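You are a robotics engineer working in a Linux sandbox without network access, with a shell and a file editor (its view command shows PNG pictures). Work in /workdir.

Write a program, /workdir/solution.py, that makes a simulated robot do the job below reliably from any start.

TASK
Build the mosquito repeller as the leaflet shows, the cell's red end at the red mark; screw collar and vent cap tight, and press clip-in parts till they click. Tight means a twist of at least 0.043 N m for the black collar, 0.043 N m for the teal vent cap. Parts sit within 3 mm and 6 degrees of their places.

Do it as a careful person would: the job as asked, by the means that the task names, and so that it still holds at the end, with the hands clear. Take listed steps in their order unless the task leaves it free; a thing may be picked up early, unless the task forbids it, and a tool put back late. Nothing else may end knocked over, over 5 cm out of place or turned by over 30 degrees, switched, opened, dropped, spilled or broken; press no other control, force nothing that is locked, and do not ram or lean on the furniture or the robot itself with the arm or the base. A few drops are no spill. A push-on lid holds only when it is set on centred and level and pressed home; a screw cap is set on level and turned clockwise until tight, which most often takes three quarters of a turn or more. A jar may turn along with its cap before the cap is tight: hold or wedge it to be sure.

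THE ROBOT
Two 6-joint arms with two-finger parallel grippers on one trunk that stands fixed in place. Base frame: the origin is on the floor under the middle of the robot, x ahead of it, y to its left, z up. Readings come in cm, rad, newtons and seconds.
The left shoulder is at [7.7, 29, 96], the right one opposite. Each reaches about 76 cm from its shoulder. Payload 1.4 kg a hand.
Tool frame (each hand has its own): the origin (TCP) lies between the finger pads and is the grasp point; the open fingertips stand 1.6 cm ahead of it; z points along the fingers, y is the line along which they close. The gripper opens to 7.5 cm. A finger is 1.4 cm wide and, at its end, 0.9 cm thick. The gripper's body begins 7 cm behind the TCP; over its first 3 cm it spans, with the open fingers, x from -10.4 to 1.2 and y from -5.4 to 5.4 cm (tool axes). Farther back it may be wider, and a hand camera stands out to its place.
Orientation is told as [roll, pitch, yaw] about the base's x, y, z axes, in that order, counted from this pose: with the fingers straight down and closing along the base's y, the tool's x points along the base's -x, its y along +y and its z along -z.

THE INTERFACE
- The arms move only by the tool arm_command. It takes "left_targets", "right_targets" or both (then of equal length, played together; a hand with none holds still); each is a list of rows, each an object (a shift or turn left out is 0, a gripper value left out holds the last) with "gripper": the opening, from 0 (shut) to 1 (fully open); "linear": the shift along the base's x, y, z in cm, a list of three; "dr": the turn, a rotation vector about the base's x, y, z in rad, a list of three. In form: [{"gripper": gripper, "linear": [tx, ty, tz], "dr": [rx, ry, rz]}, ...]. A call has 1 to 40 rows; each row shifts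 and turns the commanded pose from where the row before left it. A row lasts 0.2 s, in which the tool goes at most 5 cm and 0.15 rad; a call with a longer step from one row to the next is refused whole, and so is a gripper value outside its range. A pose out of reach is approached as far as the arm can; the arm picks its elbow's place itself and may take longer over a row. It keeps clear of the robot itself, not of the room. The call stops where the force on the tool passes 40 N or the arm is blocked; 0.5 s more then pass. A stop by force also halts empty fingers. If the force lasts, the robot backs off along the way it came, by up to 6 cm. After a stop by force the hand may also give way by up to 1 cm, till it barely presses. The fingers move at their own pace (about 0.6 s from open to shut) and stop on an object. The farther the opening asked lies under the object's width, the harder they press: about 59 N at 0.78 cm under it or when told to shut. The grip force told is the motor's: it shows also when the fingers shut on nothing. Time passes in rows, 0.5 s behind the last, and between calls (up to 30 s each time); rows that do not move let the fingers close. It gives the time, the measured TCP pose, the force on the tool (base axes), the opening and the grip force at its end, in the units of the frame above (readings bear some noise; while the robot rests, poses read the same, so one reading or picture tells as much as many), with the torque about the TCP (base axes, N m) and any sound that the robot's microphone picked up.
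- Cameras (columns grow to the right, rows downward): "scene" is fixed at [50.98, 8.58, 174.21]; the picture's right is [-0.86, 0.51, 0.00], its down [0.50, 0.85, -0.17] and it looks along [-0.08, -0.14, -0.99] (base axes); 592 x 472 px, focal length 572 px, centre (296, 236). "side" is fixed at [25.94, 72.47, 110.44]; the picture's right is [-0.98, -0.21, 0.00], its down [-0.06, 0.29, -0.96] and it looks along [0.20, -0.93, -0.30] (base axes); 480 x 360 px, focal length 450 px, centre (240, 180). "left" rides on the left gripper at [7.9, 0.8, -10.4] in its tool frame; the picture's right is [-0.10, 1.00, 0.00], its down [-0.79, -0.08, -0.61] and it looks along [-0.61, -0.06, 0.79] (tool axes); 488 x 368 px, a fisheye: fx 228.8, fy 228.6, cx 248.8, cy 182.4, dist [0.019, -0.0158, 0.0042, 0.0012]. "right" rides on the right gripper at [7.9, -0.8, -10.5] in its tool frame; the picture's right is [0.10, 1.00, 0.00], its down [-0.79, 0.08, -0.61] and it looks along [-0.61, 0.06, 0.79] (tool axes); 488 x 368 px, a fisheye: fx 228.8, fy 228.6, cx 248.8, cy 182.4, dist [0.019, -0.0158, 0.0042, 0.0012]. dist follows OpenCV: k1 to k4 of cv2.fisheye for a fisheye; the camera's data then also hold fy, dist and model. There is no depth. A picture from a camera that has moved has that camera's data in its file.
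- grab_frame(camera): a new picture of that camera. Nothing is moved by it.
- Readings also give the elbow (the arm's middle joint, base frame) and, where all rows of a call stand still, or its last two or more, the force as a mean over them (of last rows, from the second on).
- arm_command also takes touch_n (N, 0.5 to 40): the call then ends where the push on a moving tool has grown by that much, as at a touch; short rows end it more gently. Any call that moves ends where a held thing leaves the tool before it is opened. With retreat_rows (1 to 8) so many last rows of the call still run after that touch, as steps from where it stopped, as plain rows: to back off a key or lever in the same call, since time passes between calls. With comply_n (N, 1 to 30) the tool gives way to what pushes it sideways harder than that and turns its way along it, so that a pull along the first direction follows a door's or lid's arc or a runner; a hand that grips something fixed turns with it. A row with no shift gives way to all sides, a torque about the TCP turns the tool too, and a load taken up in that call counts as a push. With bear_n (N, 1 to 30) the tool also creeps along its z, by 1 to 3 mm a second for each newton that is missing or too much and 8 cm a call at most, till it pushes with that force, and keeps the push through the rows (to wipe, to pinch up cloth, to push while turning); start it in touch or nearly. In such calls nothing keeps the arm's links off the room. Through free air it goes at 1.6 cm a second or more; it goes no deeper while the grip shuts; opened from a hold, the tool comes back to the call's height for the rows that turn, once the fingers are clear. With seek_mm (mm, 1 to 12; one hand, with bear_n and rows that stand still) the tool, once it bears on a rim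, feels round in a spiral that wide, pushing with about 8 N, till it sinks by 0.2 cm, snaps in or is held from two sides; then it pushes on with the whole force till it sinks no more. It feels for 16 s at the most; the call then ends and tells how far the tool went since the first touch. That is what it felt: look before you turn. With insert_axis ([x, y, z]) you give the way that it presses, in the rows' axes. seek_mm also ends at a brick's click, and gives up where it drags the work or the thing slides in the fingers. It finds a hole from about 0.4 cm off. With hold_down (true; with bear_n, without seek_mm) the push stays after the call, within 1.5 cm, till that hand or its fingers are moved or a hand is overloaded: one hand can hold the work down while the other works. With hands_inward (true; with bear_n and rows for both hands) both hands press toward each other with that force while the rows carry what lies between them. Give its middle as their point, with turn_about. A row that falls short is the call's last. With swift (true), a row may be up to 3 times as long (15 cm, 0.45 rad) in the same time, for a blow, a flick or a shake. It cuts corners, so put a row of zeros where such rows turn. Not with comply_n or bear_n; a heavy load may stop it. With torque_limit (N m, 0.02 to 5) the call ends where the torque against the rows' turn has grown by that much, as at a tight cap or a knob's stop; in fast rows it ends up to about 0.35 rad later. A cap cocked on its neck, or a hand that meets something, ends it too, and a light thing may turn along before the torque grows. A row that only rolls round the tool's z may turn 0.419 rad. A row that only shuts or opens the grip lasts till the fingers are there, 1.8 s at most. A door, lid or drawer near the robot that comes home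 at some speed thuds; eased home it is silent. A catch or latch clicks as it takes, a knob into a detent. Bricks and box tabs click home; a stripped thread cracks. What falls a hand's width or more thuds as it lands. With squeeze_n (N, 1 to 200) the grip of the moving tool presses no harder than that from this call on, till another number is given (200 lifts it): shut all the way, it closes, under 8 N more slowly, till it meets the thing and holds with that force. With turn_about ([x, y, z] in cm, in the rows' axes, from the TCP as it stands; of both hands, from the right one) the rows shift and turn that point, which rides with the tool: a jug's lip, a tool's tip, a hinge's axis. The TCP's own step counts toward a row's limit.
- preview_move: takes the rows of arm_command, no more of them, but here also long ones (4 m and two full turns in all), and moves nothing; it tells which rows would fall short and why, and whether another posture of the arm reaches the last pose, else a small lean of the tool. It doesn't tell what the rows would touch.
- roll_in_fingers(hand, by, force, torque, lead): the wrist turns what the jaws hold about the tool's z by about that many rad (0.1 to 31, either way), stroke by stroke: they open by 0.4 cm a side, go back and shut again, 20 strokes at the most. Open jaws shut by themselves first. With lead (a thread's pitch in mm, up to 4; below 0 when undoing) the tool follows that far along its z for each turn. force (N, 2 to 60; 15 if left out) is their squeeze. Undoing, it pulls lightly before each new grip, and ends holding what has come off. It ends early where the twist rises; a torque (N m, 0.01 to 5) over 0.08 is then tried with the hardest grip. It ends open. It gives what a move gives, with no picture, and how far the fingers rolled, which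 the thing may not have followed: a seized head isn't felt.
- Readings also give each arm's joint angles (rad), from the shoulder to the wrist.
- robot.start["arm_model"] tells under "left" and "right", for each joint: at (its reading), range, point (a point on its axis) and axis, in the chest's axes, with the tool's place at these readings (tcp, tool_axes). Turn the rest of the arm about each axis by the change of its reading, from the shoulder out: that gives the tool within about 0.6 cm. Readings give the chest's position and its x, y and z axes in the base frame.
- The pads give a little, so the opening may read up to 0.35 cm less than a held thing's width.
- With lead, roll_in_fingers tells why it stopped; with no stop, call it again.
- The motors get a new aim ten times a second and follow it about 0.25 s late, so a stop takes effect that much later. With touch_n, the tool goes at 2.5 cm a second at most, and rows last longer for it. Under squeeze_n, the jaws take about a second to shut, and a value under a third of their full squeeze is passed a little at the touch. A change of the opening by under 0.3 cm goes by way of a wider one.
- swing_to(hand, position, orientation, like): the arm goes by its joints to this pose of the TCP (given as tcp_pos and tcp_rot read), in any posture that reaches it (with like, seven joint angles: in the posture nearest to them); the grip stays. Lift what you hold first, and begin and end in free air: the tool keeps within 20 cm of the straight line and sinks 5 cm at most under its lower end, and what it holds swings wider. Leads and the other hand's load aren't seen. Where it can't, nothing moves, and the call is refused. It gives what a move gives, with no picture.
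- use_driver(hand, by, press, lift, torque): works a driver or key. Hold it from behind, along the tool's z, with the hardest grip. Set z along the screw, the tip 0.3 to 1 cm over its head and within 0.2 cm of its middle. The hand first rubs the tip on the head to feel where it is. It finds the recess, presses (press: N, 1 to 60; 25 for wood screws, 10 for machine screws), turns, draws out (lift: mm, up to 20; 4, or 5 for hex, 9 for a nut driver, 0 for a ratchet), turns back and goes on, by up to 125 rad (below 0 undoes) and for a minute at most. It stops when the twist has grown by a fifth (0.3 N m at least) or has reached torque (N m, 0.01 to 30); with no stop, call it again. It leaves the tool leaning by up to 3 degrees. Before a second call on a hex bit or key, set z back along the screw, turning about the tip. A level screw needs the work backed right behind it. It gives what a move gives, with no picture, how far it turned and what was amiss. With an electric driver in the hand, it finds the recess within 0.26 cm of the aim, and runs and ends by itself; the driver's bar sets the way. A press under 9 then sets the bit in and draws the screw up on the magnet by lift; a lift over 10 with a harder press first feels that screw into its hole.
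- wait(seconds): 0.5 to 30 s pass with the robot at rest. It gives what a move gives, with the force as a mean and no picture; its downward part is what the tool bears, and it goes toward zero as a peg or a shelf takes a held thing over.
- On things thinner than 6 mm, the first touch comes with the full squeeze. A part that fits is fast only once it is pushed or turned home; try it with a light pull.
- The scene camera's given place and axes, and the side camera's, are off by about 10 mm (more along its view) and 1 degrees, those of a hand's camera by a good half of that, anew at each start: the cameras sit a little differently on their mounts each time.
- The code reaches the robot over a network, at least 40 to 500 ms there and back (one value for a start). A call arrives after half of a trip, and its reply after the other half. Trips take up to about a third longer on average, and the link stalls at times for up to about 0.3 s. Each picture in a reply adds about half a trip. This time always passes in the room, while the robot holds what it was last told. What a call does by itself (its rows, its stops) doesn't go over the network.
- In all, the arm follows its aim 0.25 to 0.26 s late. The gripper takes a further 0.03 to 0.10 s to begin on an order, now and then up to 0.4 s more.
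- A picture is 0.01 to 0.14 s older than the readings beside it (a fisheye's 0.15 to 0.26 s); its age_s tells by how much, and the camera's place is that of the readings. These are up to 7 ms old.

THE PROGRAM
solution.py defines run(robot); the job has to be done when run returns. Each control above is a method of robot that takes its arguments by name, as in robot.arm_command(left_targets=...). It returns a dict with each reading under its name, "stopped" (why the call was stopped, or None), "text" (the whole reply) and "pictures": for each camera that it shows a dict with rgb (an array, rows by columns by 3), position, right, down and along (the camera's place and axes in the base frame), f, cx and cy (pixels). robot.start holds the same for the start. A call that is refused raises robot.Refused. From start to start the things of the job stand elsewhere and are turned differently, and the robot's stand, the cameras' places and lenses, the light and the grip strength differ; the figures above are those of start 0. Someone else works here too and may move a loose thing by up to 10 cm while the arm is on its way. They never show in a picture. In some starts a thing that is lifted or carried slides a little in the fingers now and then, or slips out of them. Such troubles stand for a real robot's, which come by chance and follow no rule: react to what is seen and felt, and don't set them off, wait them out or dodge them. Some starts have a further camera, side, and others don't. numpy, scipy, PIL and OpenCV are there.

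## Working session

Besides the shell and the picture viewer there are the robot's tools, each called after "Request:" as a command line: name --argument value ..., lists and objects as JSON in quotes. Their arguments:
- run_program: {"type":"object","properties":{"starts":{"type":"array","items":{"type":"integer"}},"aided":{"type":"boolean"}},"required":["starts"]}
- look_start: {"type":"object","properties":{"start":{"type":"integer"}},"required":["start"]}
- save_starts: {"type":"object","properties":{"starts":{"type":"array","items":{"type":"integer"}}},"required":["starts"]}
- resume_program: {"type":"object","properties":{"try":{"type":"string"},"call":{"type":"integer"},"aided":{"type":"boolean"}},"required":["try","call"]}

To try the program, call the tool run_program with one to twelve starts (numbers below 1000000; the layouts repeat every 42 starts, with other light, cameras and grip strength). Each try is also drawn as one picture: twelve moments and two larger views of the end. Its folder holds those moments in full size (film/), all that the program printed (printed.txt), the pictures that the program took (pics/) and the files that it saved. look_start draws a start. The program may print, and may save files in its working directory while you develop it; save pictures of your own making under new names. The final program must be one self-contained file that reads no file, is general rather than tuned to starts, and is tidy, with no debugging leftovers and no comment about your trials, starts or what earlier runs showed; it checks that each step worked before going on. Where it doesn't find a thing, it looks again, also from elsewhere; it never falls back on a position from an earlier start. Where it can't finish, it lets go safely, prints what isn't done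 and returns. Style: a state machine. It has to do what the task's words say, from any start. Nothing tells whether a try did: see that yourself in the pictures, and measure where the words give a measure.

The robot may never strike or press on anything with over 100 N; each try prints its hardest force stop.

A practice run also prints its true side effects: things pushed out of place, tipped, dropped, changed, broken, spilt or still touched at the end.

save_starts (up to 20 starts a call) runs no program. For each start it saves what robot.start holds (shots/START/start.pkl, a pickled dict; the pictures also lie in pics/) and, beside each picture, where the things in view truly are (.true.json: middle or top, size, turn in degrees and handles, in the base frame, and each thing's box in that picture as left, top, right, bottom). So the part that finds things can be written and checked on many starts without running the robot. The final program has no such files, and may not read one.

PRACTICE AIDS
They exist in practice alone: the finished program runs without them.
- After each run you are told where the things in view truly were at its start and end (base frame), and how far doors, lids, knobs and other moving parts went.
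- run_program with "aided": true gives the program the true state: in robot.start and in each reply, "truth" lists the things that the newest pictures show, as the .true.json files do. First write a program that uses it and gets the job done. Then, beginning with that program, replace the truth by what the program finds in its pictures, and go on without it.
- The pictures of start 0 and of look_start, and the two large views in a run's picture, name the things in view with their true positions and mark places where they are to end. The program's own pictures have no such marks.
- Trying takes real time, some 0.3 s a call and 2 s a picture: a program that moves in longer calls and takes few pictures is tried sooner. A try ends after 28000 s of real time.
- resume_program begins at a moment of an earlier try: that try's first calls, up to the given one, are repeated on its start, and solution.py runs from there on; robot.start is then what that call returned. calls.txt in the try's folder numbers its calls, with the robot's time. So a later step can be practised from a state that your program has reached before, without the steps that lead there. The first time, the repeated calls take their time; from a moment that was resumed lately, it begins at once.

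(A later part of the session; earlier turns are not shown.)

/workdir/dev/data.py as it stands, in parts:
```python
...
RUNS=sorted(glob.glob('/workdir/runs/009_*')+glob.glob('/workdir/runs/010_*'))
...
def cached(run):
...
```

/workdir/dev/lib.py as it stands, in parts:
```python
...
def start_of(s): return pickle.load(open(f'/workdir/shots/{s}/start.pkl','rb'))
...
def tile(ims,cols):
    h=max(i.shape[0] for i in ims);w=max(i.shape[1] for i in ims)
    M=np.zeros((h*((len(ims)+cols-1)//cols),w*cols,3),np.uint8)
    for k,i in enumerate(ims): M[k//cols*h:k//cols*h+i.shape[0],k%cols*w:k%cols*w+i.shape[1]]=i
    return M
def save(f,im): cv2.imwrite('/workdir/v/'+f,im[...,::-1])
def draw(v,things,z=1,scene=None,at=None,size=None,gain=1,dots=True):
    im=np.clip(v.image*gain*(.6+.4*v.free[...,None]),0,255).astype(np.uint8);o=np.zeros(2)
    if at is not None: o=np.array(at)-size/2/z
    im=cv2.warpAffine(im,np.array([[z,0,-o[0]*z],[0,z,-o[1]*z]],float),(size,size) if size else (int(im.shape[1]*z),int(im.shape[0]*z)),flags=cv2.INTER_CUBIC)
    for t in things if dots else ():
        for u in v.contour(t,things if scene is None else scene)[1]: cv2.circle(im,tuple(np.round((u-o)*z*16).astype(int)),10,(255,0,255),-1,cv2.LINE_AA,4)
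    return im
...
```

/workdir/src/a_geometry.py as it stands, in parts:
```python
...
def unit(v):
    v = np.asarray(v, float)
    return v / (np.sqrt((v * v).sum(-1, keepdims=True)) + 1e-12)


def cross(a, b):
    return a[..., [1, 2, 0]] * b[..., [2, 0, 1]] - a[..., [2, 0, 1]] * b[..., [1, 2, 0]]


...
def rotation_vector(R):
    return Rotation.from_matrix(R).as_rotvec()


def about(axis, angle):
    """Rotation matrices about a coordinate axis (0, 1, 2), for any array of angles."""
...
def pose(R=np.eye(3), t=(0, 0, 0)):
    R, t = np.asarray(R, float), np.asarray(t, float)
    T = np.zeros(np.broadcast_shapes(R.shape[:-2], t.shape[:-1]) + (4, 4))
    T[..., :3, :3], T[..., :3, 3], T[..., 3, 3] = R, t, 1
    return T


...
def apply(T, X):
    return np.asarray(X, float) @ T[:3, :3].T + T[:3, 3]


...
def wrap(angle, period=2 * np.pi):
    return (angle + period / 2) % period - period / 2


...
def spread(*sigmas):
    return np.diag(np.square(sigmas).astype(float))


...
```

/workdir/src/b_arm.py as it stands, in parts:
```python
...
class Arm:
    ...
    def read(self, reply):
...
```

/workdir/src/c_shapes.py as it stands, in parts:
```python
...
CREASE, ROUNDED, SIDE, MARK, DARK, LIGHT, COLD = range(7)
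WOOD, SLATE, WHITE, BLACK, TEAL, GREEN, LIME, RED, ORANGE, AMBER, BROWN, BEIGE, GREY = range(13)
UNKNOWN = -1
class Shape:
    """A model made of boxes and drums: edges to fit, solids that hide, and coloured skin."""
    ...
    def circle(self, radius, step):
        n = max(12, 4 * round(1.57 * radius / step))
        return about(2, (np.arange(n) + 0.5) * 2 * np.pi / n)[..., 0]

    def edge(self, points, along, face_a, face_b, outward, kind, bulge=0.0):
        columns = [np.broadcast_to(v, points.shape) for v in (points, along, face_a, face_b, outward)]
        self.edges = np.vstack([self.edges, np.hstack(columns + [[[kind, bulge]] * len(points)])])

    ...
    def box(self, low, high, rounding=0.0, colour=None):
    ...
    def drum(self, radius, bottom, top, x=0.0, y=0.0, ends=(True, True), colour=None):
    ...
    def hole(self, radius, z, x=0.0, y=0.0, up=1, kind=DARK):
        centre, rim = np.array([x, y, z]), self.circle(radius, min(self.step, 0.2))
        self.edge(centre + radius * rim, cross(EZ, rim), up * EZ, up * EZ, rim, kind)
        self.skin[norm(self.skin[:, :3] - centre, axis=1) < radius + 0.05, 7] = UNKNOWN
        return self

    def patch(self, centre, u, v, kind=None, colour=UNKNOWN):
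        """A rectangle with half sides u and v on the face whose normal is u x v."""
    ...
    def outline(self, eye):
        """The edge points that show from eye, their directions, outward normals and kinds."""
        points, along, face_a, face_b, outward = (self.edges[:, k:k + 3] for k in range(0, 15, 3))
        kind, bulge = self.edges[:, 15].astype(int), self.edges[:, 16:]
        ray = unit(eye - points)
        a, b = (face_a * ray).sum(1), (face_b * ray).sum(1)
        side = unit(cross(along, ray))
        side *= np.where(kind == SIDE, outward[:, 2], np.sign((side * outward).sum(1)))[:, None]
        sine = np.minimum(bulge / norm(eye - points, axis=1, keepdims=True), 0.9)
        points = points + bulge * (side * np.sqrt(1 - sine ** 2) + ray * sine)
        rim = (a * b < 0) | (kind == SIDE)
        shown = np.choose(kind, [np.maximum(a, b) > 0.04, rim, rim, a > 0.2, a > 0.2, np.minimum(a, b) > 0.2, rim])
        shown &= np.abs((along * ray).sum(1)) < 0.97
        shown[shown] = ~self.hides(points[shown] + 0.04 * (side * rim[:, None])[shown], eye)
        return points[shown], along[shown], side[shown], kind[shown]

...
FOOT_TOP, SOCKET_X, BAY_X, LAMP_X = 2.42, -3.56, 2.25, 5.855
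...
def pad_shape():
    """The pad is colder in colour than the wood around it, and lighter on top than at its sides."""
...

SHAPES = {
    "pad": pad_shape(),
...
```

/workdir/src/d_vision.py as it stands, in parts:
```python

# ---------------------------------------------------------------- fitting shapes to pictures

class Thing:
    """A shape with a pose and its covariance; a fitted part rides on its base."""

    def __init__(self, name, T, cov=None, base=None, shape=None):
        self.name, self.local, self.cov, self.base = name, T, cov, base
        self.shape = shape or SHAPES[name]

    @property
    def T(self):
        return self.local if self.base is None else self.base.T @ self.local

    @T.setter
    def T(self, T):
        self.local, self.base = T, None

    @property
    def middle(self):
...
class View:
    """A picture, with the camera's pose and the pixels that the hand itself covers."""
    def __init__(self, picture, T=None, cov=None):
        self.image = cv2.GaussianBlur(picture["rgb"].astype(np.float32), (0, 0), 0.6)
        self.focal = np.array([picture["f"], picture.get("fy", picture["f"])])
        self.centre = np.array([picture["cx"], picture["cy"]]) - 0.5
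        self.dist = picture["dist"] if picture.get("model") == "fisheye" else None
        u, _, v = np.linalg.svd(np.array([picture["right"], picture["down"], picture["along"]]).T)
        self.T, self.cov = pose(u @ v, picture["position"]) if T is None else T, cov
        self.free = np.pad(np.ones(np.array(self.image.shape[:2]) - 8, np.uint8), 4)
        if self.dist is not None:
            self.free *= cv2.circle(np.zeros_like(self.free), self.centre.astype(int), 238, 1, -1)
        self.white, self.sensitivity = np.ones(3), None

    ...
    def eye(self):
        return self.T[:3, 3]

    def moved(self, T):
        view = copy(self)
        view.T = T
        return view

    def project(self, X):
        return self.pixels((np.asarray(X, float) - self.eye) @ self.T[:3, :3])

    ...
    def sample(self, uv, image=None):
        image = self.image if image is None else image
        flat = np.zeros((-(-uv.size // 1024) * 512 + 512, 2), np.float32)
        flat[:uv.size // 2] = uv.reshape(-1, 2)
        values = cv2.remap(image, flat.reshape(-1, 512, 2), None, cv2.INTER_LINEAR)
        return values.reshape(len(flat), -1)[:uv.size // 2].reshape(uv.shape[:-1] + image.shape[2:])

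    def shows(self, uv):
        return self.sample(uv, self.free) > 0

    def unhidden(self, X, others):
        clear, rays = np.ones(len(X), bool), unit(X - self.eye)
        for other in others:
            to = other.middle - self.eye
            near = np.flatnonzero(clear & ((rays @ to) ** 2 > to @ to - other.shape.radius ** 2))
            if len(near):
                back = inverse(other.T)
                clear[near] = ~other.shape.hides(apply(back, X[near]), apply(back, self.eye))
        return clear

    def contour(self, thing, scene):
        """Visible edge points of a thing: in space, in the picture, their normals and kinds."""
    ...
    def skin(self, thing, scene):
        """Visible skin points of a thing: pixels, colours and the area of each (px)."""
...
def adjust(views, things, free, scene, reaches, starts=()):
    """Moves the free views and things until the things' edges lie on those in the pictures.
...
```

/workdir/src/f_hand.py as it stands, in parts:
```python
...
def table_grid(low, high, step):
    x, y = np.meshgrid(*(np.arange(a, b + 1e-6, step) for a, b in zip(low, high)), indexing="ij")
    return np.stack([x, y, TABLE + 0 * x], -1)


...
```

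View /workdir/v/c.png

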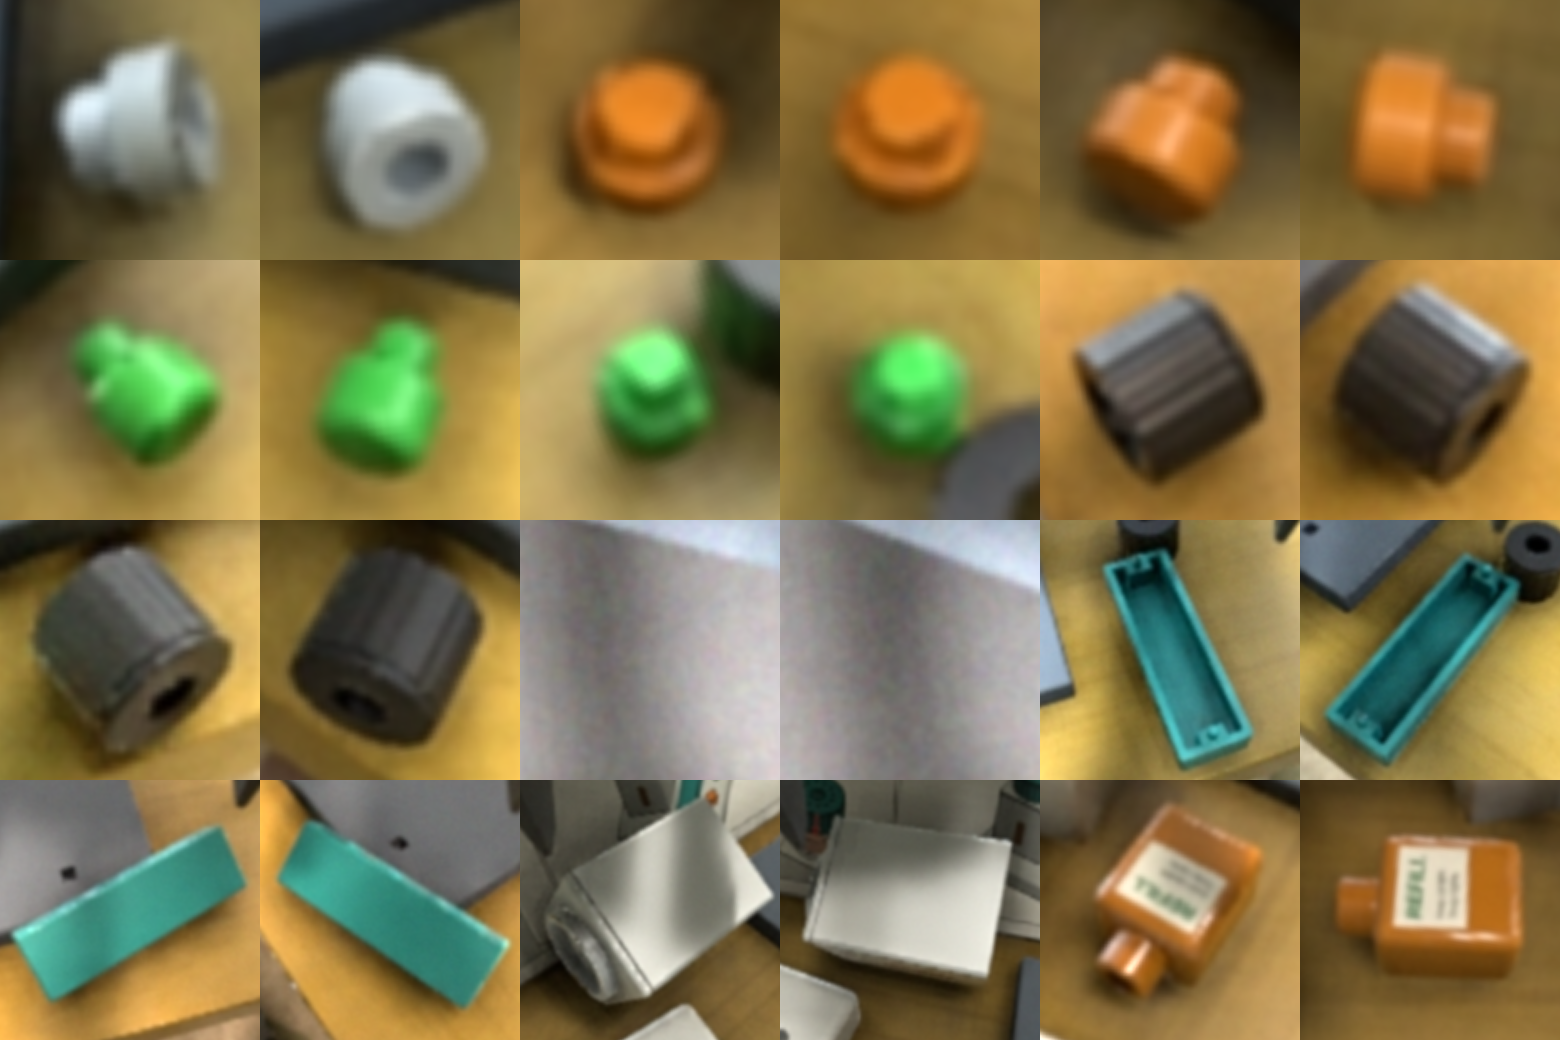

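```bash
cd /workdir/dev; export OMP_NUM_THREADS=1 OPENBLAS_NUM_THREADS=1; cat > t7.py <<'E'
from data import *
s,head,V,T,tr=cached('/workdir/runs/010_start19')
ims=[draw(v,list(T.values()),1,gain=1.5) for v in V if v.tag=='ring'];print([v.eye for v in V if v.tag=='ring'])
for s,c in((19,'side'),(4,'scene'),(1,'scene'),(3,'side')):
    v=View(start_of(s)['pictures'][c]);im=np.clip(v.image*1.6,0,255).astype(np.uint8)
    for z,col in((90,(255,0,0)),(96,(0,255,0))):
      for x in (0,10,20):
        for u in v.project([[x,y,z] for y in range(-50,51,5)]): cv2.circle(im,tuple(u.astype(int)),1,col,-1)
    ims.append(im)
save('c.png',tile(ims,3))
print(start_of(0)['arm_model']['left']['point'])
E
python3 t7.py
```

```text
[array([ 10.45, -14.32,  93.  ]), array([ 10.59, -15.54,  92.98])]
[[6.0, 30.0, -4.09], [7.75, 29.03, 0.0], [7.75, 29.03, 0.0], [12.38, 26.47, 25.86], [34.44, 14.26, 25.35], [37.94, 12.33, 17.97], [34.49, 14.2, 14.42]]
```

View /workdir/v/c.png

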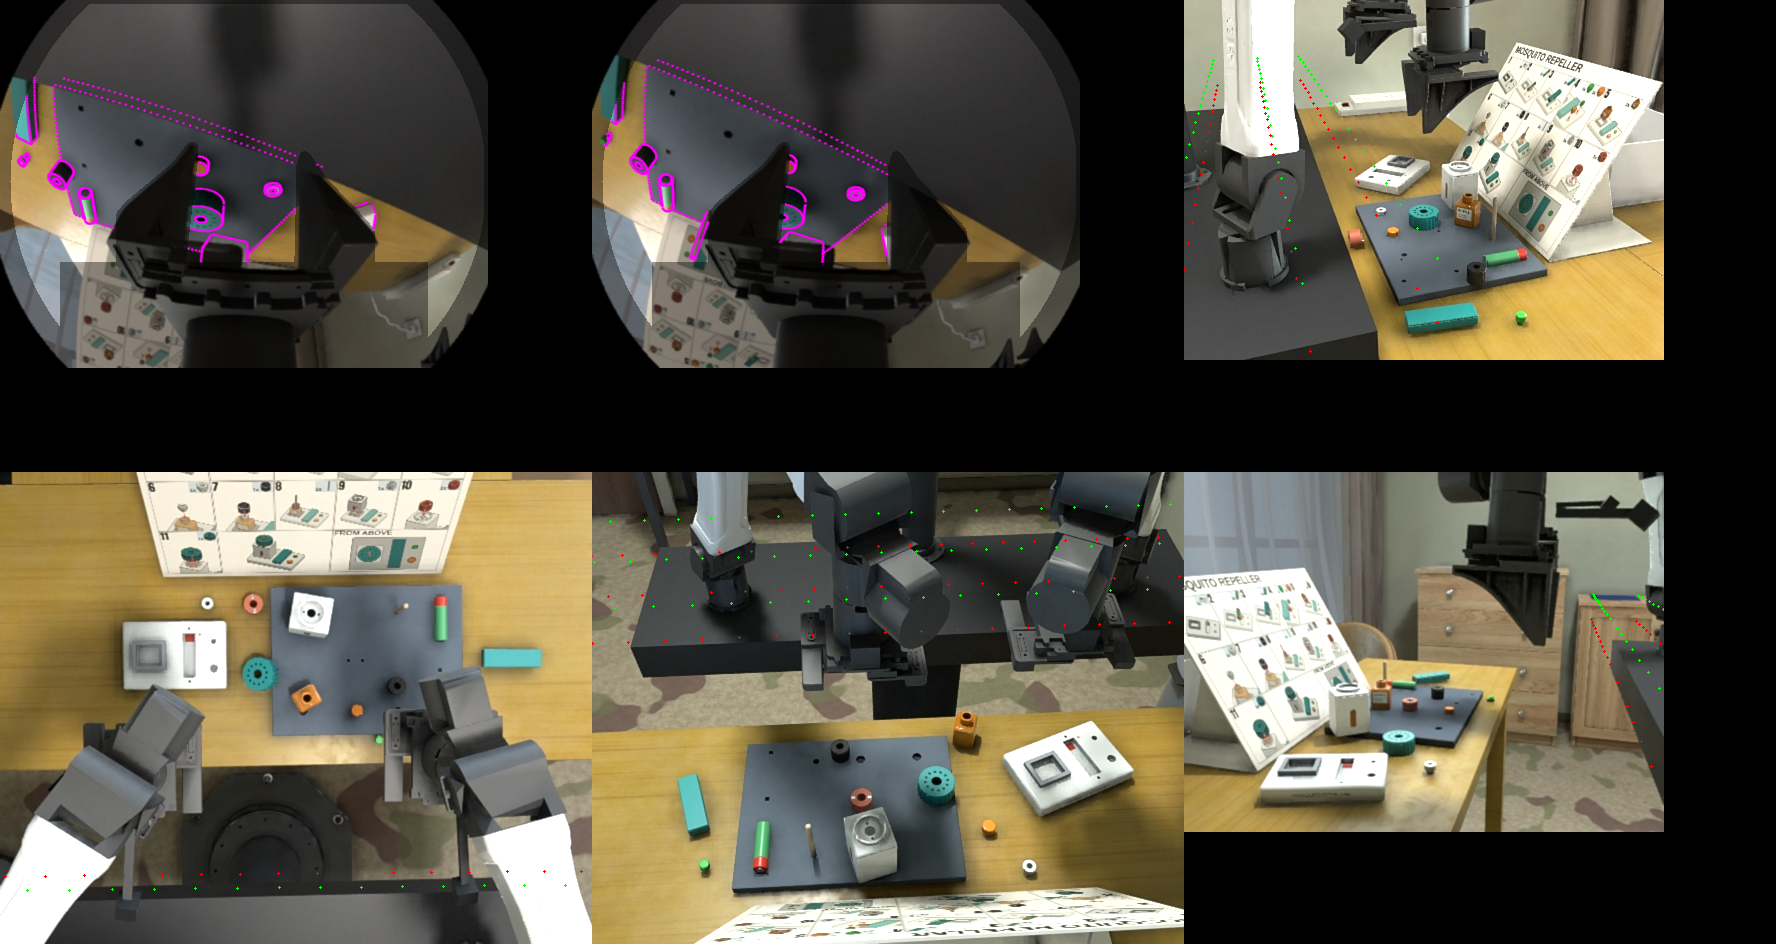

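```bash
cd /workdir/dev; export OMP_NUM_THREADS=1 OPENBLAS_NUM_THREADS=1; cat > t7.py <<'E'
from data import *
s,head,V,T,tr=cached('/workdir/runs/010_start19')
O=[([v for v in V if v.tag=='ring'][0],(380,192)),(View(start_of(4)['pictures']['scene']),(296,412)),(View(start_of(1)['pictures']['scene']),(150,170)),(View(start_of(19)['pictures']['side']),(170,240))]
best=[]
for x in np.arange(8,22,.25):
  for z in np.arange(80,94,.25):
    best.append((sum((norm(v.project([[x,y,z] for y in np.arange(-50,50,.05)])-u,axis=1).min()*w)**2 for (v,u),w in zip(O,(.3,1,1,1))),x,z))
print(sorted(best)[:3])
E
python3 t7.py
```

```text
[(np.float64(112.69884018074364), np.float64(17.0), np.float64(85.75)), (np.float64(113.29683354991157), np.float64(17.25), np.float64(85.75)), (np.float64(114.68618741749353), np.float64(17.0), np.float64(85.5))]
```

```bash
cd /workdir; python3 - <<'E'
s=open('src/c_shapes.py').read()
s=s.replace("WOOD, SLATE, WHITE, BLACK, TEAL, GREEN, LIME, RED, ORANGE, AMBER, BROWN, BEIGE, GREY = range(13)","WOOD, SLATE, WHITE, BLACK, TEAL, GREEN, LIME, RED, AMBER, BROWN, BEIGE = range(11)")
a=s.index('SHAPES = {')
s=s[:a]+'''def plug_shape(colour, head, stem, neck, top):
    return Shape(colour, 0.15).drum(head, neck, top).drum(stem, 0, neck, ends=(True, False))


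def with_pins(shape, length, places):
    for x, y in places:
        shape.box((x - 0.14, y - 0.14, 0), (x + 0.14, y + 0.14, length), 0.1)
    return shape


SHAPES = {
    "trunk": Shape(BLACK, 20).box((-12, -44, 81), (17, 44, 86.5)),
    "pad": pad_shape(),
    "foot": Shape(WHITE, 0.4).box((-7.6, -5, 0), (7.6, 5, FOOT_TOP), 0.4)
    .box((SOCKET_X - 2.44, -2.13, FOOT_TOP - 0.2), (SOCKET_X + 2.44, 2.13, 3.2), colour=UNKNOWN)
    .patch((SOCKET_X, 0, 3.2), (1.86, 0, 0), (0, 1.57, 0), MARK)
    .patch((BAY_X, 0, FOOT_TOP), (0.96, 0, 0), (0, 3.31, 0), DARK)
    .hole(0.19, FOOT_TOP, BAY_X, 3.91).hole(0.19, FOOT_TOP, BAY_X, -3.91)
    .hole(0.385, FOOT_TOP, LAMP_X, 2).hole(0.59, FOOT_TOP, LAMP_X, -2),
    "cell": Shape(GREEN, 0.25).drum(0.9, 0, 5.2, ends=(True, False))
    .drum(0.9, 5.2, 6.4, ends=(False, True), colour=RED).hole(0.8, 0, up=-1, kind=None),
    "cover": with_pins(Shape(TEAL, 0.3).box((-1.35, -4.4, 0.55), (1.35, 4.4, 1.9))
                       .patch((0, 0, 0.55), (0, 4.15, 0), (1.08, 0, 0), DARK, TEAL), 0.55, [(0, -3.91), (0, 3.91)]),
    "lens": plug_shape(LIME, 0.61, 0.35, 0.62, 1.6),
    "button": plug_shape(AMBER, 0.86, 0.56, 0.62, 1.6),
    "refill": Shape(AMBER, 0.25).box((-1.8, -1.5, 0), (1.8, 1.5, 4.26), 0.46).drum(0.9, 4.2, 5.4).hole(0.567, 5.4)
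    .patch((0, -1.5, 2.75), (1.2, 0, 0), (0, 0, 0.95), colour=WHITE),
    "holder": plug_shape(WHITE, 0.83, 0.54, 0.6, 1.4).hole(0.335, 1.4).hole(0.335, 0, up=-1),
    "collar": Shape(BLACK, 0.2).drum(1.29, 0, 2.2).hole(0.48, 2.2, kind=MARK).hole(1.0, 0, up=-1, kind=MARK),
    "wick": Shape(BEIGE, 0.3).drum(0.35, 0, 8.5),
    "shell": Shape(WHITE, 0.3).box((-2.8, -2.5, 0), (2.8, 2.5, 6.83), 0.12).drum(1.98, 6.8, 7.4)
    .hole(1.69, 7.4, kind=MARK).patch((0, -2.5, 2.7), (0.45, 0, 0), (0, 0, 1.2), colour=AMBER)
    .patch((0, 0, 0), (0, 2.2, 0), (2.5, 0, 0), DARK),
    "ring": with_pins(Shape(BROWN, 0.2).drum(1.42, 0.42, 2.2).hole(0.53, 2.2).hole(0.53, 0.42, up=-1)
                      .patch((1.05, 0, 2.2), (0.3, 0, 0), (0, 0.2, 0), COLD, WHITE)
                      .patch((-1.05, 0, 2.2), (0.3, 0, 0), (0, 0.2, 0), COLD, WHITE), 0.42, [(-1, 0), (1, 0)]),
    "cap": Shape(TEAL, 0.25).drum(2.44, 0, 2.4).hole(0.64, 2.4, kind=MARK).hole(2.05, 0, up=-1),
}
'''
s=s.replace("        self.edge(centre + radius * rim, cross(EZ, rim), up * EZ, up * EZ, rim, kind)\n","        if kind is not None:\n            self.edge(centre + radius * rim, cross(EZ, rim), up * EZ, up * EZ, rim, kind)\n")
s=s.replace("np.minimum(a, b) > 0.2, rim])","np.minimum(a, b) > 0.2,\n                                 rim | (a == b) & (a > 0.2)])")
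open('src/c_shapes.py','w').write(s)
E
cd dev; export OMP_NUM_THREADS=1 OPENBLAS_NUM_THREADS=1; cat > col.py <<'E'
from data import *
CN='WOOD SLATE WHITE BLACK TEAL GREEN LIME RED AMBER BROWN BEIGE'.split()
rows=[]
for run in RUNS:
    s,head,V,T,tr=cached(run);T.pop('ring',None) if 0 else 0;things=list(T.values())+[Thing('trunk',np.eye(4))]
    W={h:np.median([np.median(v.sample(v.skin(T['pad'],things)[0]),0) for v in V if v.hand==h and v.tag=='survey'] or [[1,1,1]],0) for h in('left','right')}
    for v in V:
        def add(uv,c):
            l=np.log(v.sample(uv)/W[v.hand]*75+12);rows.append(np.c_[l[:,0]-l[:,1],l[:,2]-l[:,1],l.mean(1)-np.log(87),c+0*l[:,0]])
        G=table_grid(T['pad'].T[:2,3]-[13,32],T['pad'].T[:2,3]+[11,40],1.5).reshape(-1,3);uv=v.project(G);k=v.shows(uv)&v.unhidden(G,things)&(norm(G-v.eye,axis=1)<45)
        add(uv[k],WOOD)
        for t in things[:-1]:
            if norm(t.middle-v.eye)>38: continue
            uv,c,a=v.skin(t,things);e=v.contour(t,things)[1]
            if len(uv) and len(e): k=norm(uv[:,None]-e,axis=2).min(1)>.9;add(uv[k],c[k])
R=np.vstack(rows);np.save('col.npy',R)
for c,n in enumerate(CN):
    f=R[R[:,3]==c,:3];w=np.ones(len(f))
    for it in range(30):
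        m=np.average(f,0,w);C=((f-m).T*w)@(f-m)/len(f);d=((f-m)@np.linalg.inv(C)*(f-m)).sum(1);w=7/(4+d)
    L=np.linalg.cholesky(C+np.diag([.012,.012,.1])**2)
    print('    ('+', '.join(f'{x:.3f}' for x in [*m,*L[np.tril_indices(3)]])+'),')
E
python3 col.py
```

```text
    (0.245, -0.582, 0.018, 0.030, -0.073, 0.062, -0.001, 0.020, 0.266),
    (-0.003, 0.003, -0.036, 0.016, -0.001, 0.015, 0.017, 0.035, 0.181),
    (0.078, -0.112, 0.295, 0.024, -0.023, 0.029, -0.040, 0.166, 0.288),
    (0.071, -0.110, -0.784, 0.059, -0.106, 0.063, 0.004, 0.159, 0.315),
    (-0.612, -0.092, -0.045, 0.130, -0.007, 0.027, 0.061, -0.013, 0.319),
    (-0.445, -0.407, -0.071, 0.070, 0.034, 0.029, -0.014, -0.029, 0.241),
    (-0.589, -0.744, -0.109, 0.138, 0.019, 0.077, -0.065, 0.119, 0.292),
    (0.879, -0.182, -0.171, 0.144, -0.031, 0.041, -0.020, 0.006, 0.244),
    (0.433, -0.657, -0.354, 0.090, -0.207, 0.117, 0.066, 0.010, 0.361),
    (0.522, -0.227, -0.188, 0.079, -0.054, 0.044, 0.135, -0.024, 0.353),
    (0.133, -0.218, -0.064, 0.028, -0.032, 0.031, 0.116, 0.007, 0.284),
```

```bash
cd /workdir; python3 - <<'E'
s=open('src/d_vision.py').read()
s=s.replace('''# ---------------------------------------------------------------- fitting shapes to pictures
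''','''# ---------------------------------------------------------------- fitting shapes to pictures

# For each colour: the mean of (log red/green, log blue/green, log brightness), taken relative
# to the pad, and the lower triangle of the root of its covariance.
COLOURS = np.array([
    (0.245, -0.582, 0.018, 0.030, -0.073, 0.062, -0.001, 0.020, 0.266),
    (-0.003, 0.003, -0.036, 0.016, -0.001, 0.015, 0.017, 0.035, 0.181),
    (0.078, -0.112, 0.295, 0.024, -0.023, 0.029, -0.040, 0.166, 0.288),
    (0.071, -0.110, -0.850, 0.059, -0.106, 0.063, 0.004, 0.130, 0.280),
    (-0.612, -0.092, -0.045, 0.130, -0.007, 0.027, 0.061, -0.013, 0.319),
    (-0.445, -0.407, -0.071, 0.070, 0.034, 0.029, -0.014, -0.029, 0.241),
    (-0.589, -0.744, -0.109, 0.138, 0.019, 0.077, -0.065, 0.119, 0.292),
    (0.879, -0.182, -0.171, 0.144, -0.031, 0.041, -0.020, 0.006, 0.244),
    (0.460, -0.720, -0.250, 0.070, -0.170, 0.117, 0.066, 0.010, 0.361),
    (0.522, -0.227, -0.188, 0.079, -0.054, 0.044, 0.135, -0.024, 0.353),
    (0.133, -0.218, -0.064, 0.028, -0.032, 0.031, 0.116, 0.007, 0.284)], np.float32)

''')
s=s.replace('''    def unhidden(self''','''    def likeness(self, uv, colours):
        """From -0.4 to 0.6: how much more these pixels look like their colours than like any other."""
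        if not self.likenesses:
            r, g, b = np.log(self.image * np.float32(75 / self.white) + 12).transpose(2, 0, 1) - np.float32(np.log(87))
            odds = []
            for m0, m1, m2, l00, l10, l11, l20, l21, l22 in COLOURS:
                u = (r - g - m0) / l00
                v = (b - g - m1 - l10 * u) / l11
                w = ((r + g + b) / 3 - m2 - l20 * u - l21 * v) / l22
                odds.append((1 + (u * u + v * v + w * w) / 4) ** -3.5 / (l00 * l11 * l22))
            rest = odds[WOOD] + odds[SLATE] + 0.05 * sum(odds[TEAL:BEIGE]) + 0.01 * odds[WHITE] + 0.03
            self.likenesses.append(np.array([(255 * p / (p + rest)).astype(np.uint8) for p in odds]))
        column, row = (np.clip(np.rint(uv[..., k]).astype(int), 0, self.free.shape[1 - k] - 1) for k in range(2))
        return (self.likenesses[0][colours, row, column] / 255 - 0.4) * self.free[row, column]

    def without(self, things):
        """The same view with these things blanked out."""
        view = copy(self)
        view.free = self.free.copy()
        for thing in things:
            for hull in thing.shape.hulls:
                X = apply(thing.T, hull)
                if (unit(X - self.eye) @ self.T[:3, 2]).min() > 0.2:
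                    cv2.fillConvexPoly(view.free, cv2.convexHull(np.rint(self.project(X)).astype(np.int32)), 0)
        return view

    def unhidden(self''')
s=s.replace("self.white, self.sensitivity = np.ones(3), None","self.white, self.sensitivity, self.likenesses = np.ones(3), None, []")
open('src/d_vision.py','w').write(s)
E
cat > src/g_parts.py <<'E'


# ---------------------------------------------------------------- the parts

QUARTER = np.pi / 2
UPRIGHT, LYING, INVERTED = about(1, [0, QUARTER, np.pi])
ROUND_RESTS = (UPRIGHT, LYING, INVERTED)
BOX_RESTS = (UPRIGHT, about(0, QUARTER), about(0, -QUARTER), LYING, about(1, -QUARTER), INVERTED)


@dataclass
class Part:
    title: str
    rests: tuple                # the attitudes in which it can lie on a flat surface, the usual one first
    sink: float = 0.0           # how deep it sits in its hollow in the pad
    turns: int = 0              # in how many turns about its z it fits; 0 for any


PARTS = {
    "foot": Part("heater foot", (UPRIGHT,), turns=1),
    "shell": Part("heater shell", BOX_RESTS, turns=1),
    "cap": Part("vent cap", ROUND_RESTS),
    "cover": Part("cell cover", (UPRIGHT, *about(1, [0.4, -0.4]), *BOX_RESTS[1:]), 0.55, 2),
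    "refill": Part("refill", BOX_RESTS, turns=1),
    "cell": Part("heater cell", (LYING, UPRIGHT, INVERTED), 0.2),
    "ring": Part("heating ring", (UPRIGHT, about(0, 0.3), LYING, INVERTED), 0.42, 2),
    "collar": Part("collar", ROUND_RESTS),
    "button": Part("button cap", ROUND_RESTS, 0.6),
    "lens": Part("lamp lens", ROUND_RESTS, 0.6),
    "holder": Part("wick holder", (*ROUND_RESTS, about(1, 1.19)), 0.6),
    "wick": Part("wick", (UPRIGHT, LYING), 1.2),
}
E
cat > src/h_find.py <<'E'


# ---------------------------------------------------------------- finding parts

RESTING = spread(0.3, 0.3, 0.03, 0.008, 0.008, 0.2)
LEANING = spread(0.3, 0.3, 0.3, 0.2, 0.2, 0.2)


def on_pad(pad, X, inset=0.0):
    return (np.abs(X[..., :2] - pad.T[:2, 3]) < PAD_HALF - inset).all(-1)


def laid(shape, R, middle, level):
    """Poses with attitudes R, the shape's middle over given points and its lowest point at a level."""
    T = pose(R, middle - R @ shape.middle)
    T[..., 2, 3] = level - (R[..., 2, :] @ shape.corners.T).min(-1)
    return T


def trust(view, point):
    return min(1.0, (25 / norm(point - view.eye)) ** 2)


def colour_scores(shape, poses, views):
    """For many poses: how much of the shape's skin falls on pixels of its colour (cm2)."""
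    skin = shape.skin[shape.skin[:, 7] == shape.colour]
    skin = skin[np.random.default_rng(0).permutation(len(skin))[:90]] * ([1] * 6 + [max(1, len(skin) / 90), 1])
    skin = np.vstack([skin, shape.skin[~np.isin(shape.skin[:, 7], (shape.colour, UNKNOWN))][::3] * ([1] * 6 + [3, 1])])
    turn = np.swapaxes(poses[:, :3, :3], 1, 2)
    X, normals = skin[:, :3] @ turn + poses[:, None, :3, 3], skin[:, 3:6] @ turn
    total = 0
    for view in views:
        facing = np.maximum(normals @ unit(view.eye - X[0].mean(0)), 0)
        seen = view.likeness(view.project(X), skin[:, 7].astype(int))
        total = total + trust(view, X[0, 0]) * (seen * facing) @ skin[:, 6]
    return total


def colour_peaks(shape, views, pad, grid, count):
    """Where on the table the views agree that there is something of the shape's colour."""
    level = np.where(on_pad(pad, grid), PAD_TOP, 0)
    size = np.sort(np.ptp(shape.corners, axis=0))
    score = -1
    for height in {0.5 * size[0], 0.6 * np.ptp(shape.corners[:, 2])}:
        X = grid + (level + height)[..., None] * EZ
        weights = [np.minimum(1, (25 / norm(X - view.eye, axis=-1)) ** 2) for view in views]
        uvs = [view.project(X) for view in views]
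        votes = sum(w * view.likeness(uv, shape.colour) for w, view, uv in zip(weights, views, uvs))
        score = np.maximum(score, votes / (0.3 + sum(w * view.shows(uv) for w, view, uv in zip(weights, views, uvs))))
    score, peaks = cv2.GaussianBlur(score, (0, 0), 0.25 * size[1] / (grid[1, 0, 0] - grid[0, 0, 0])), []
    while len(peaks) < count and score.max() > (-0.15 if not peaks else 0):
        peaks.append(grid.reshape(-1, 3)[score.argmax()])
        score[norm(grid - peaks[-1], axis=-1) < shape.radius + 0.5] = -1
    return peaks


def climb(score, start, sigma, rounds, count):
    """A random search for the parameters with the highest score."""
    rng, best = np.random.default_rng(0), np.atleast_2d(start)
    for k in range(rounds):
        tries = best[rng.integers(len(best), size=count)] + rng.normal(size=(count, len(sigma))) * sigma * 0.5 ** k
        tries = np.vstack([best, tries])
        scores = score(tries)
        best = tries[np.argsort(-scores)[:6]]
    return scores.max(), best[0]


def guesses(name, views, pad, peak):
    """Poses around a peak that fit the colours: (score, pose, covariance, how odd it would be)."""
    shape, part, found = SHAPES[name], PARTS[name], []
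    near = 0.3 + 0.2 * shape.radius
    levels = [TABLE] * (not on_pad(pad, peak, 2 * near)) + [TABLE + PAD_TOP] * int(on_pad(pad, peak, -2 * near))
    for (k, rest), level in product(enumerate(part.rests), levels):
        for sink in {0.0, part.sink if k == 0 and level > TABLE else 0.0}:
            def poses(p):
                return laid(shape, about(2, p[:, 2]) @ rest, np.c_[p[:, :2], 0 * p[:, 0]], level - sink)
            score, p = climb(lambda p: colour_scores(shape, poses(p), views), [*peak[:2], 0], np.array([near, near, 2]), 4, 70)
            found.append((score, poses(p[None])[0], RESTING, 0.05 * (k > 0)))
    found.sort(key=lambda guess: -guess[0])
    if name != "foot" and on_pad(pad, peak, -shape.radius - 1):
        def poses(p):
            R = Rotation.from_rotvec(p[:, 3:]).as_matrix()
            return pose(R, p[:, :3] - R @ shape.middle)
        seeds = [np.r_[apply(T, shape.middle), rotation_vector(T[:3, :3])] for _, T, _, _ in found[:3]]
        score, p = climb(lambda p: colour_scores(shape, poses(p), views), seeds, np.array([0.4] * 3 + [0.4] * 3), 5, 120)
        return found[:3] + [(score, poses(p[None])[0], LEANING, 0.1)]
    return found[:3]


def lookalikes(name, T):
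    """Poses that fill nearly the same space."""
    shape = SHAPES[name]
    turns = about(2, np.arange(4) * QUARTER) if name in ("shell", "refill") else [UPRIGHT]
    if name == "foot":
        turns = [UPRIGHT, about(2, np.pi)]
    elif abs(T[2, 2]) < 0.7 and name != "cover":
        turns = [*turns, *(INVERTED @ turn for turn in turns)]
    return [T @ pose(turn, shape.middle - turn @ shape.middle) for turn in turns]


def colour_match(thing, views, scene):
    """The summed likeness of a thing's visible skin, and that skin's area (px)."""
    skins = [(view, *view.skin(thing, scene)) for view in views]
    return np.sum([(view.likeness(uv, colours) @ area, area.sum()) for view, uv, colours, area in skins], 0)


def refine(thing, views, scene, reaches=(4, 3, 2, 2)):
    """Fits one thing to views that stay as they are; the ring is first turned to its tabs."""
    if thing.name == "ring":
        prior = thing.cov
        adjust(views, [thing], [thing], scene, reaches[:2])
        poses = thing.T @ pose(about(2, np.arange(36) * np.pi / 36))
        thing.T, thing.cov = poses[colour_scores(thing.shape, poses, views).argmax()], prior
    return adjust(views, [thing], [thing], scene, reaches)[thing.name]


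def find(name, views, scene, grid):
    """The part's best pose over a grid of table points, or None if nothing there looks like it."""
    pad = next(thing for thing in scene if thing.name == "pad")
    scene = [thing for thing in scene if thing.name != name]
    blanked = [view.without([thing for thing in scene if thing.name in PARTS]) for view in views]
    rated = []
    for peak in colour_peaks(SHAPES[name], blanked, pad, grid, 3):
        best = np.argsort([norm(view.eye - peak) + 99 * ~view.shows(view.project(peak + 2 * EZ)) for view in blanked])[:4]
        close = [views[k] for k in best]
        found, trials = guesses(name, [blanked[k] for k in best], pad, peak), []
        for score, T, cov, odd in found:
            for like in lookalikes(name, T) if score >= 0.75 * found[0][0] else ():
                thing = Thing(name, like, cov)
                edges = refine(thing, close, scene)
                trials.append((thing, edges, colour_match(thing, close, scene), odd))
        if trials:
            most_edges, most_area = (max(1, *(trial[k][1] for trial in trials)) for k in (1, 2))
            for thing, edges, colour, odd in trials:
                thing.rating = 1.3 * (edges[0] - 0.35 * edges[1]) / most_edges + colour[0] / most_area - odd
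                rated.append(thing)
        if rated and max(thing.rating for thing in rated) > 0.7:
            break
    rated.sort(key=lambda thing: -thing.rating)
    return rated
E
cd dev; export OMP_NUM_THREADS=1 OPENBLAS_NUM_THREADS=1; cat > t10.py <<'E'
from data import *
def err(t,tr):
    k=t.name;T=t.T;tilt=np.degrees(np.arccos(np.clip(T[2,2],-1,1)));e=(t.middle-tr['c'])*10
    dt=tilt-(90 if k=='cell' else tr['tilt']);dy=0
    if k=='cell': dy=np.degrees(np.arctan2(T[1,2],T[0,2]))
    elif PARTS[k].turns and tr['tilt']<40: dy=np.degrees(wrap(np.arctan2(T[1,0],T[0,0])-np.radians(tr['yaw']+90*(k=='ring')),2*np.pi/PARTS[k].turns))
    return e,dt,dy
if __name__=='__main__':
  for run in RUNS[int(sys.argv[1])::2]:
    s,head,V,T,tr=cached(run);pad=T['pad'];scene=[Thing('trunk',np.eye(4)),pad];t0=time.time();out=[]
    for h in('left','right'):
        W=[np.median(v.sample(v.skin(pad,scene)[0]),0) for v in V if v.hand==h and v.tag=='survey']
        for v in V:
            v.likenesses=[]
            if v.hand==h: v.white=np.median(W,0)
    S=[v.moved(v.own[0]) for v in V if v.tag=='survey'];c=pad.T[:2,3]
    G=table_grid(c-[15,30],c+[12,40],.4)
    for k in PARTS:
        r=find(k,S,scene,G)
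        if not r: out.append(f'{k}:NONE');continue
        t=r[0];scene.append(t);e,dt,dy=err(t,tr[k]);bad=norm(e)>3.5 or abs(dt)>7 or abs(dy)>8
        out.append(f"{k}:{t.rating:.2f}"+(f"!!{e.round()} {dt:.0f}/{tr[k]['tilt']} {dy:.0f}" if bad else ''))
        if k=='refill':
            for v in S: v.cov=spread(*[.3]*3,*[.01]*3)
            for t in scene[2:]: t.cov=t.cov+spread(.2,.2,0,0,0,.02)
            adjust(S,scene[1:],S+scene[2:],scene,(5,4,3,2))
    print(s,f'{time.time()-t0:.0f}s',' '.join(out),flush=True)
E
python3 t10.py 0 > /tmp/o0 2>&1 & python3 t10.py 1; wait; cat /tmp/o0
```

```text
5 20s foot:0.82!![2. 5. 0.] 0/0 1 shell:0.43!![  68. -117.    4.] 91/0 169 cap:1.19 cover:0.68!![-0. -0. -2.] -35/35 1 refill:0.68 cell:0.99 ring:0.91!![ 0. -0.  5.] 180/0 35 collar:0.55 button:0.92 lens:0.78 holder:0.45!![189.  74.  -7.] 68/0 0 wick:0.73
19 15s foot:0.83 shell:0.82 cap:1.13 cover:0.99 refill:0.30!![  9.   8. -12.] 90/0 2 cell:1.03 ring:0.63 collar:0.83 button:0.82 lens:0.97 holder:0.67!![0. 1. 6.] 0/0 0 wick:0.75!![ 64. 280. -40.] 90/0 0
23 14s foot:0.34!![ 4. 16. -1.] 1/0 4 shell:0.34!![ 75. -95.   4.] -22/22 68 cap:1.17 cover:1.03 refill:0.87 cell:1.09 ring:0.57!![3. 2. 2.] 180/0 -62 collar:0.95 button:0.87 lens:0.82 holder:0.33!![ 98. -17.  -0.] 0/0 0 wick:0.47!![-116.  342.  -39.] 89/0 0
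25 14s foot:0.26!![143. -54.   0.] 1/0 177 shell:0.44!![  44. -139.    5.] -0/90 0 cap:1.05 cover:0.94 refill:0.43!![-1.  3. -0.] 180/0 -178 cell:1.06 ring:0.36!![1. 1. 2.] 90/0 35 collar:0.92 button:0.83 lens:0.69!![  80. -148.   -9.] 83/7 0 holder:0.40!![179. -33.   1.] 90/0 0 wick:0.71
35 16s foot:1.03!![ 1.  5. -1.] 0/0 1 shell:0.39!![ 15.  22. -12.] 90/0 26 cap:0.88 cover:0.83 refill:0.48!![ 16.  11. -12.] 90/0 98 cell:1.00 ring:0.90!![1. 1. 3.] 179/0 83 collar:0.93 button:0.86 lens:0.90 holder:0.41!![-0.  2.  1.] 36/0 0 wick:0.64!![ 1.  0. 12.] 1/0 0
9 10s foot:0.66!![ 2.  7. -1.] 2/0 2 shell:0.76 cap:0.42!![-0. -2.  4.] -26/26 0 cover:0.94 refill:0.28!![ 11.   5. -12.] 90/0 165 cell:0.88 ring:0.43!![-1. -0.  0.] 57/33 -19 collar:0.86 button:0.81 lens:0.79 holder:0.81 wick:0.17!![-129.  294.  -41.] 90/0 0
3 19s foot:0.30!![-3. 16. -0.] 1/0 -10 shell:0.38!![17. -5. -9.] 90/0 -75 cap:0.83 cover:1.09 refill:0.24!![-4. -3. -3.] 169/0 145 cell:0.99 ring:0.97!![0. 0. 5.] 179/0 64 collar:0.83 button:0.60!![-0. -0.  6.] 180/0 0 lens:0.69!![ 178. -109.    2.] -68/68 0 holder:0.33!![73. 12.  1.] 90/0 0 wick:0.44!![ 55.  98. -26.] 90/0 0
15 16s foot:0.57!![ 3.  5. -0.] 2/0 3 shell:0.52!![ 8. -1. -0.] 0/0 23 cap:1.16 cover:1.01 refill:0.76 cell:1.02 ring:0.96!![0. 0. 4.] 179/0 47 collar:0.94 button:0.64!![-1.  2. -2.] -90/90 0 lens:0.60 holder:0.74!![-1.  3.  5.] 0/0 0 wick:0.68
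2 17s foot:1.06 shell:0.45!![ 9.  1. -0.] 1/0 -159 cap:0.46!![-1.  1.  5.] -24/24 0 cover:1.04 refill:0.84 cell:1.05 ring:0.36!![-1.  2.  2.] 91/0 1 collar:1.01 button:0.81 lens:0.89 holder:0.54!![-2. -1. -0.] 22/68 0 wick:0.24!![52. 46. 13.] 0/0 0
24 14s foot:0.30!![-5.  7. -0.] 1/0 13 shell:0.72!![0. 1. 0.] 0/0 -179 cap:0.46!![-2.  0.  4.] -24/24 0 cover:0.69!![ 0. -3. -0.] -159/180 0 refill:0.51!![ 1.  2. -0.] 1/0 -173 cell:0.98 ring:0.98!![-0. -0.  5.] 179/0 67 collar:0.85 button:0.85 lens:0.93 holder:0.85 wick:0.42!![-229.  255.   -2.] 0/0 0
32 14s foot:0.56!![ 4.  9. -1.] 2/0 -0 shell:0.36!![18.  2. -1.] 1/0 60 cap:0.84 cover:0.70 refill:0.69 cell:0.95 ring:0.98!![ 0. -0.  1.] 1/0 90 collar:0.86 button:0.82 lens:0.78!![  76. -136.    2.] 90/90 0 holder:0.92 wick:0.59!![ 1.  1. 12.] 0/0 0
6 17s foot:0.48!![ 5. 12. -3.] 1/0 3 shell:0.41!![238. -41.  -9.] 90/0 -34 cap:0.45!![0. 1. 2.] 61/28 0 cover:0.94 refill:0.15!![  2.  -1. -12.] 90/0 132 cell:0.92 ring:0.33!![-2. -0.  2.] 91/0 5 collar:0.95 button:0.59 lens:0.84 holder:0.35!![-105.  -30.   14.] 0/0 0 wick:0.45!![ 66.   6. -40.] 90/0 0
```

```bash
cd /workdir/dev; export OMP_NUM_THREADS=1 OPENBLAS_NUM_THREADS=1; cat >> data.py <<'E'
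def ready(run):
    s,head,V,T,tr=cached(run if run[0]=='/' else glob.glob(f'/workdir/runs/0[01][09]_start{run}')[0]);pad=T['pad'];scene=[Thing('trunk',np.eye(4)),pad]
    for h in('left','right'):
        W=[np.median(v.sample(v.skin(pad,scene)[0]),0) for v in V if v.hand==h and v.tag=='survey']
        for v in V:
            v.likenesses=[]
            if v.hand==h: v.white=np.median(W,0)
    return s,V,T,tr,scene
E
cat > t7.py <<'E'
from data import *
ims=[]
for run,i in(('5',4),('23',4),('3',6),('6',6),('2',4)):
    s,V,T,tr,scene=ready(run);v=[v for v in V if v.tag=='survey'][i];v.likeness(np.zeros((1,2)),0);M=v.likenesses[0]*v.free
    ims+=[a[:200,30:470] for a in(draw(v,[],gain=1.4),M[[WHITE]*3].transpose(1,2,0),M[[AMBER,BEIGE,BROWN]].transpose(1,2,0),M[[BLACK,LIME,TEAL]].transpose(1,2,0))]
save('c.png',tile(ims,4))
E
python3 t7.py
```

```text
(no output)
```

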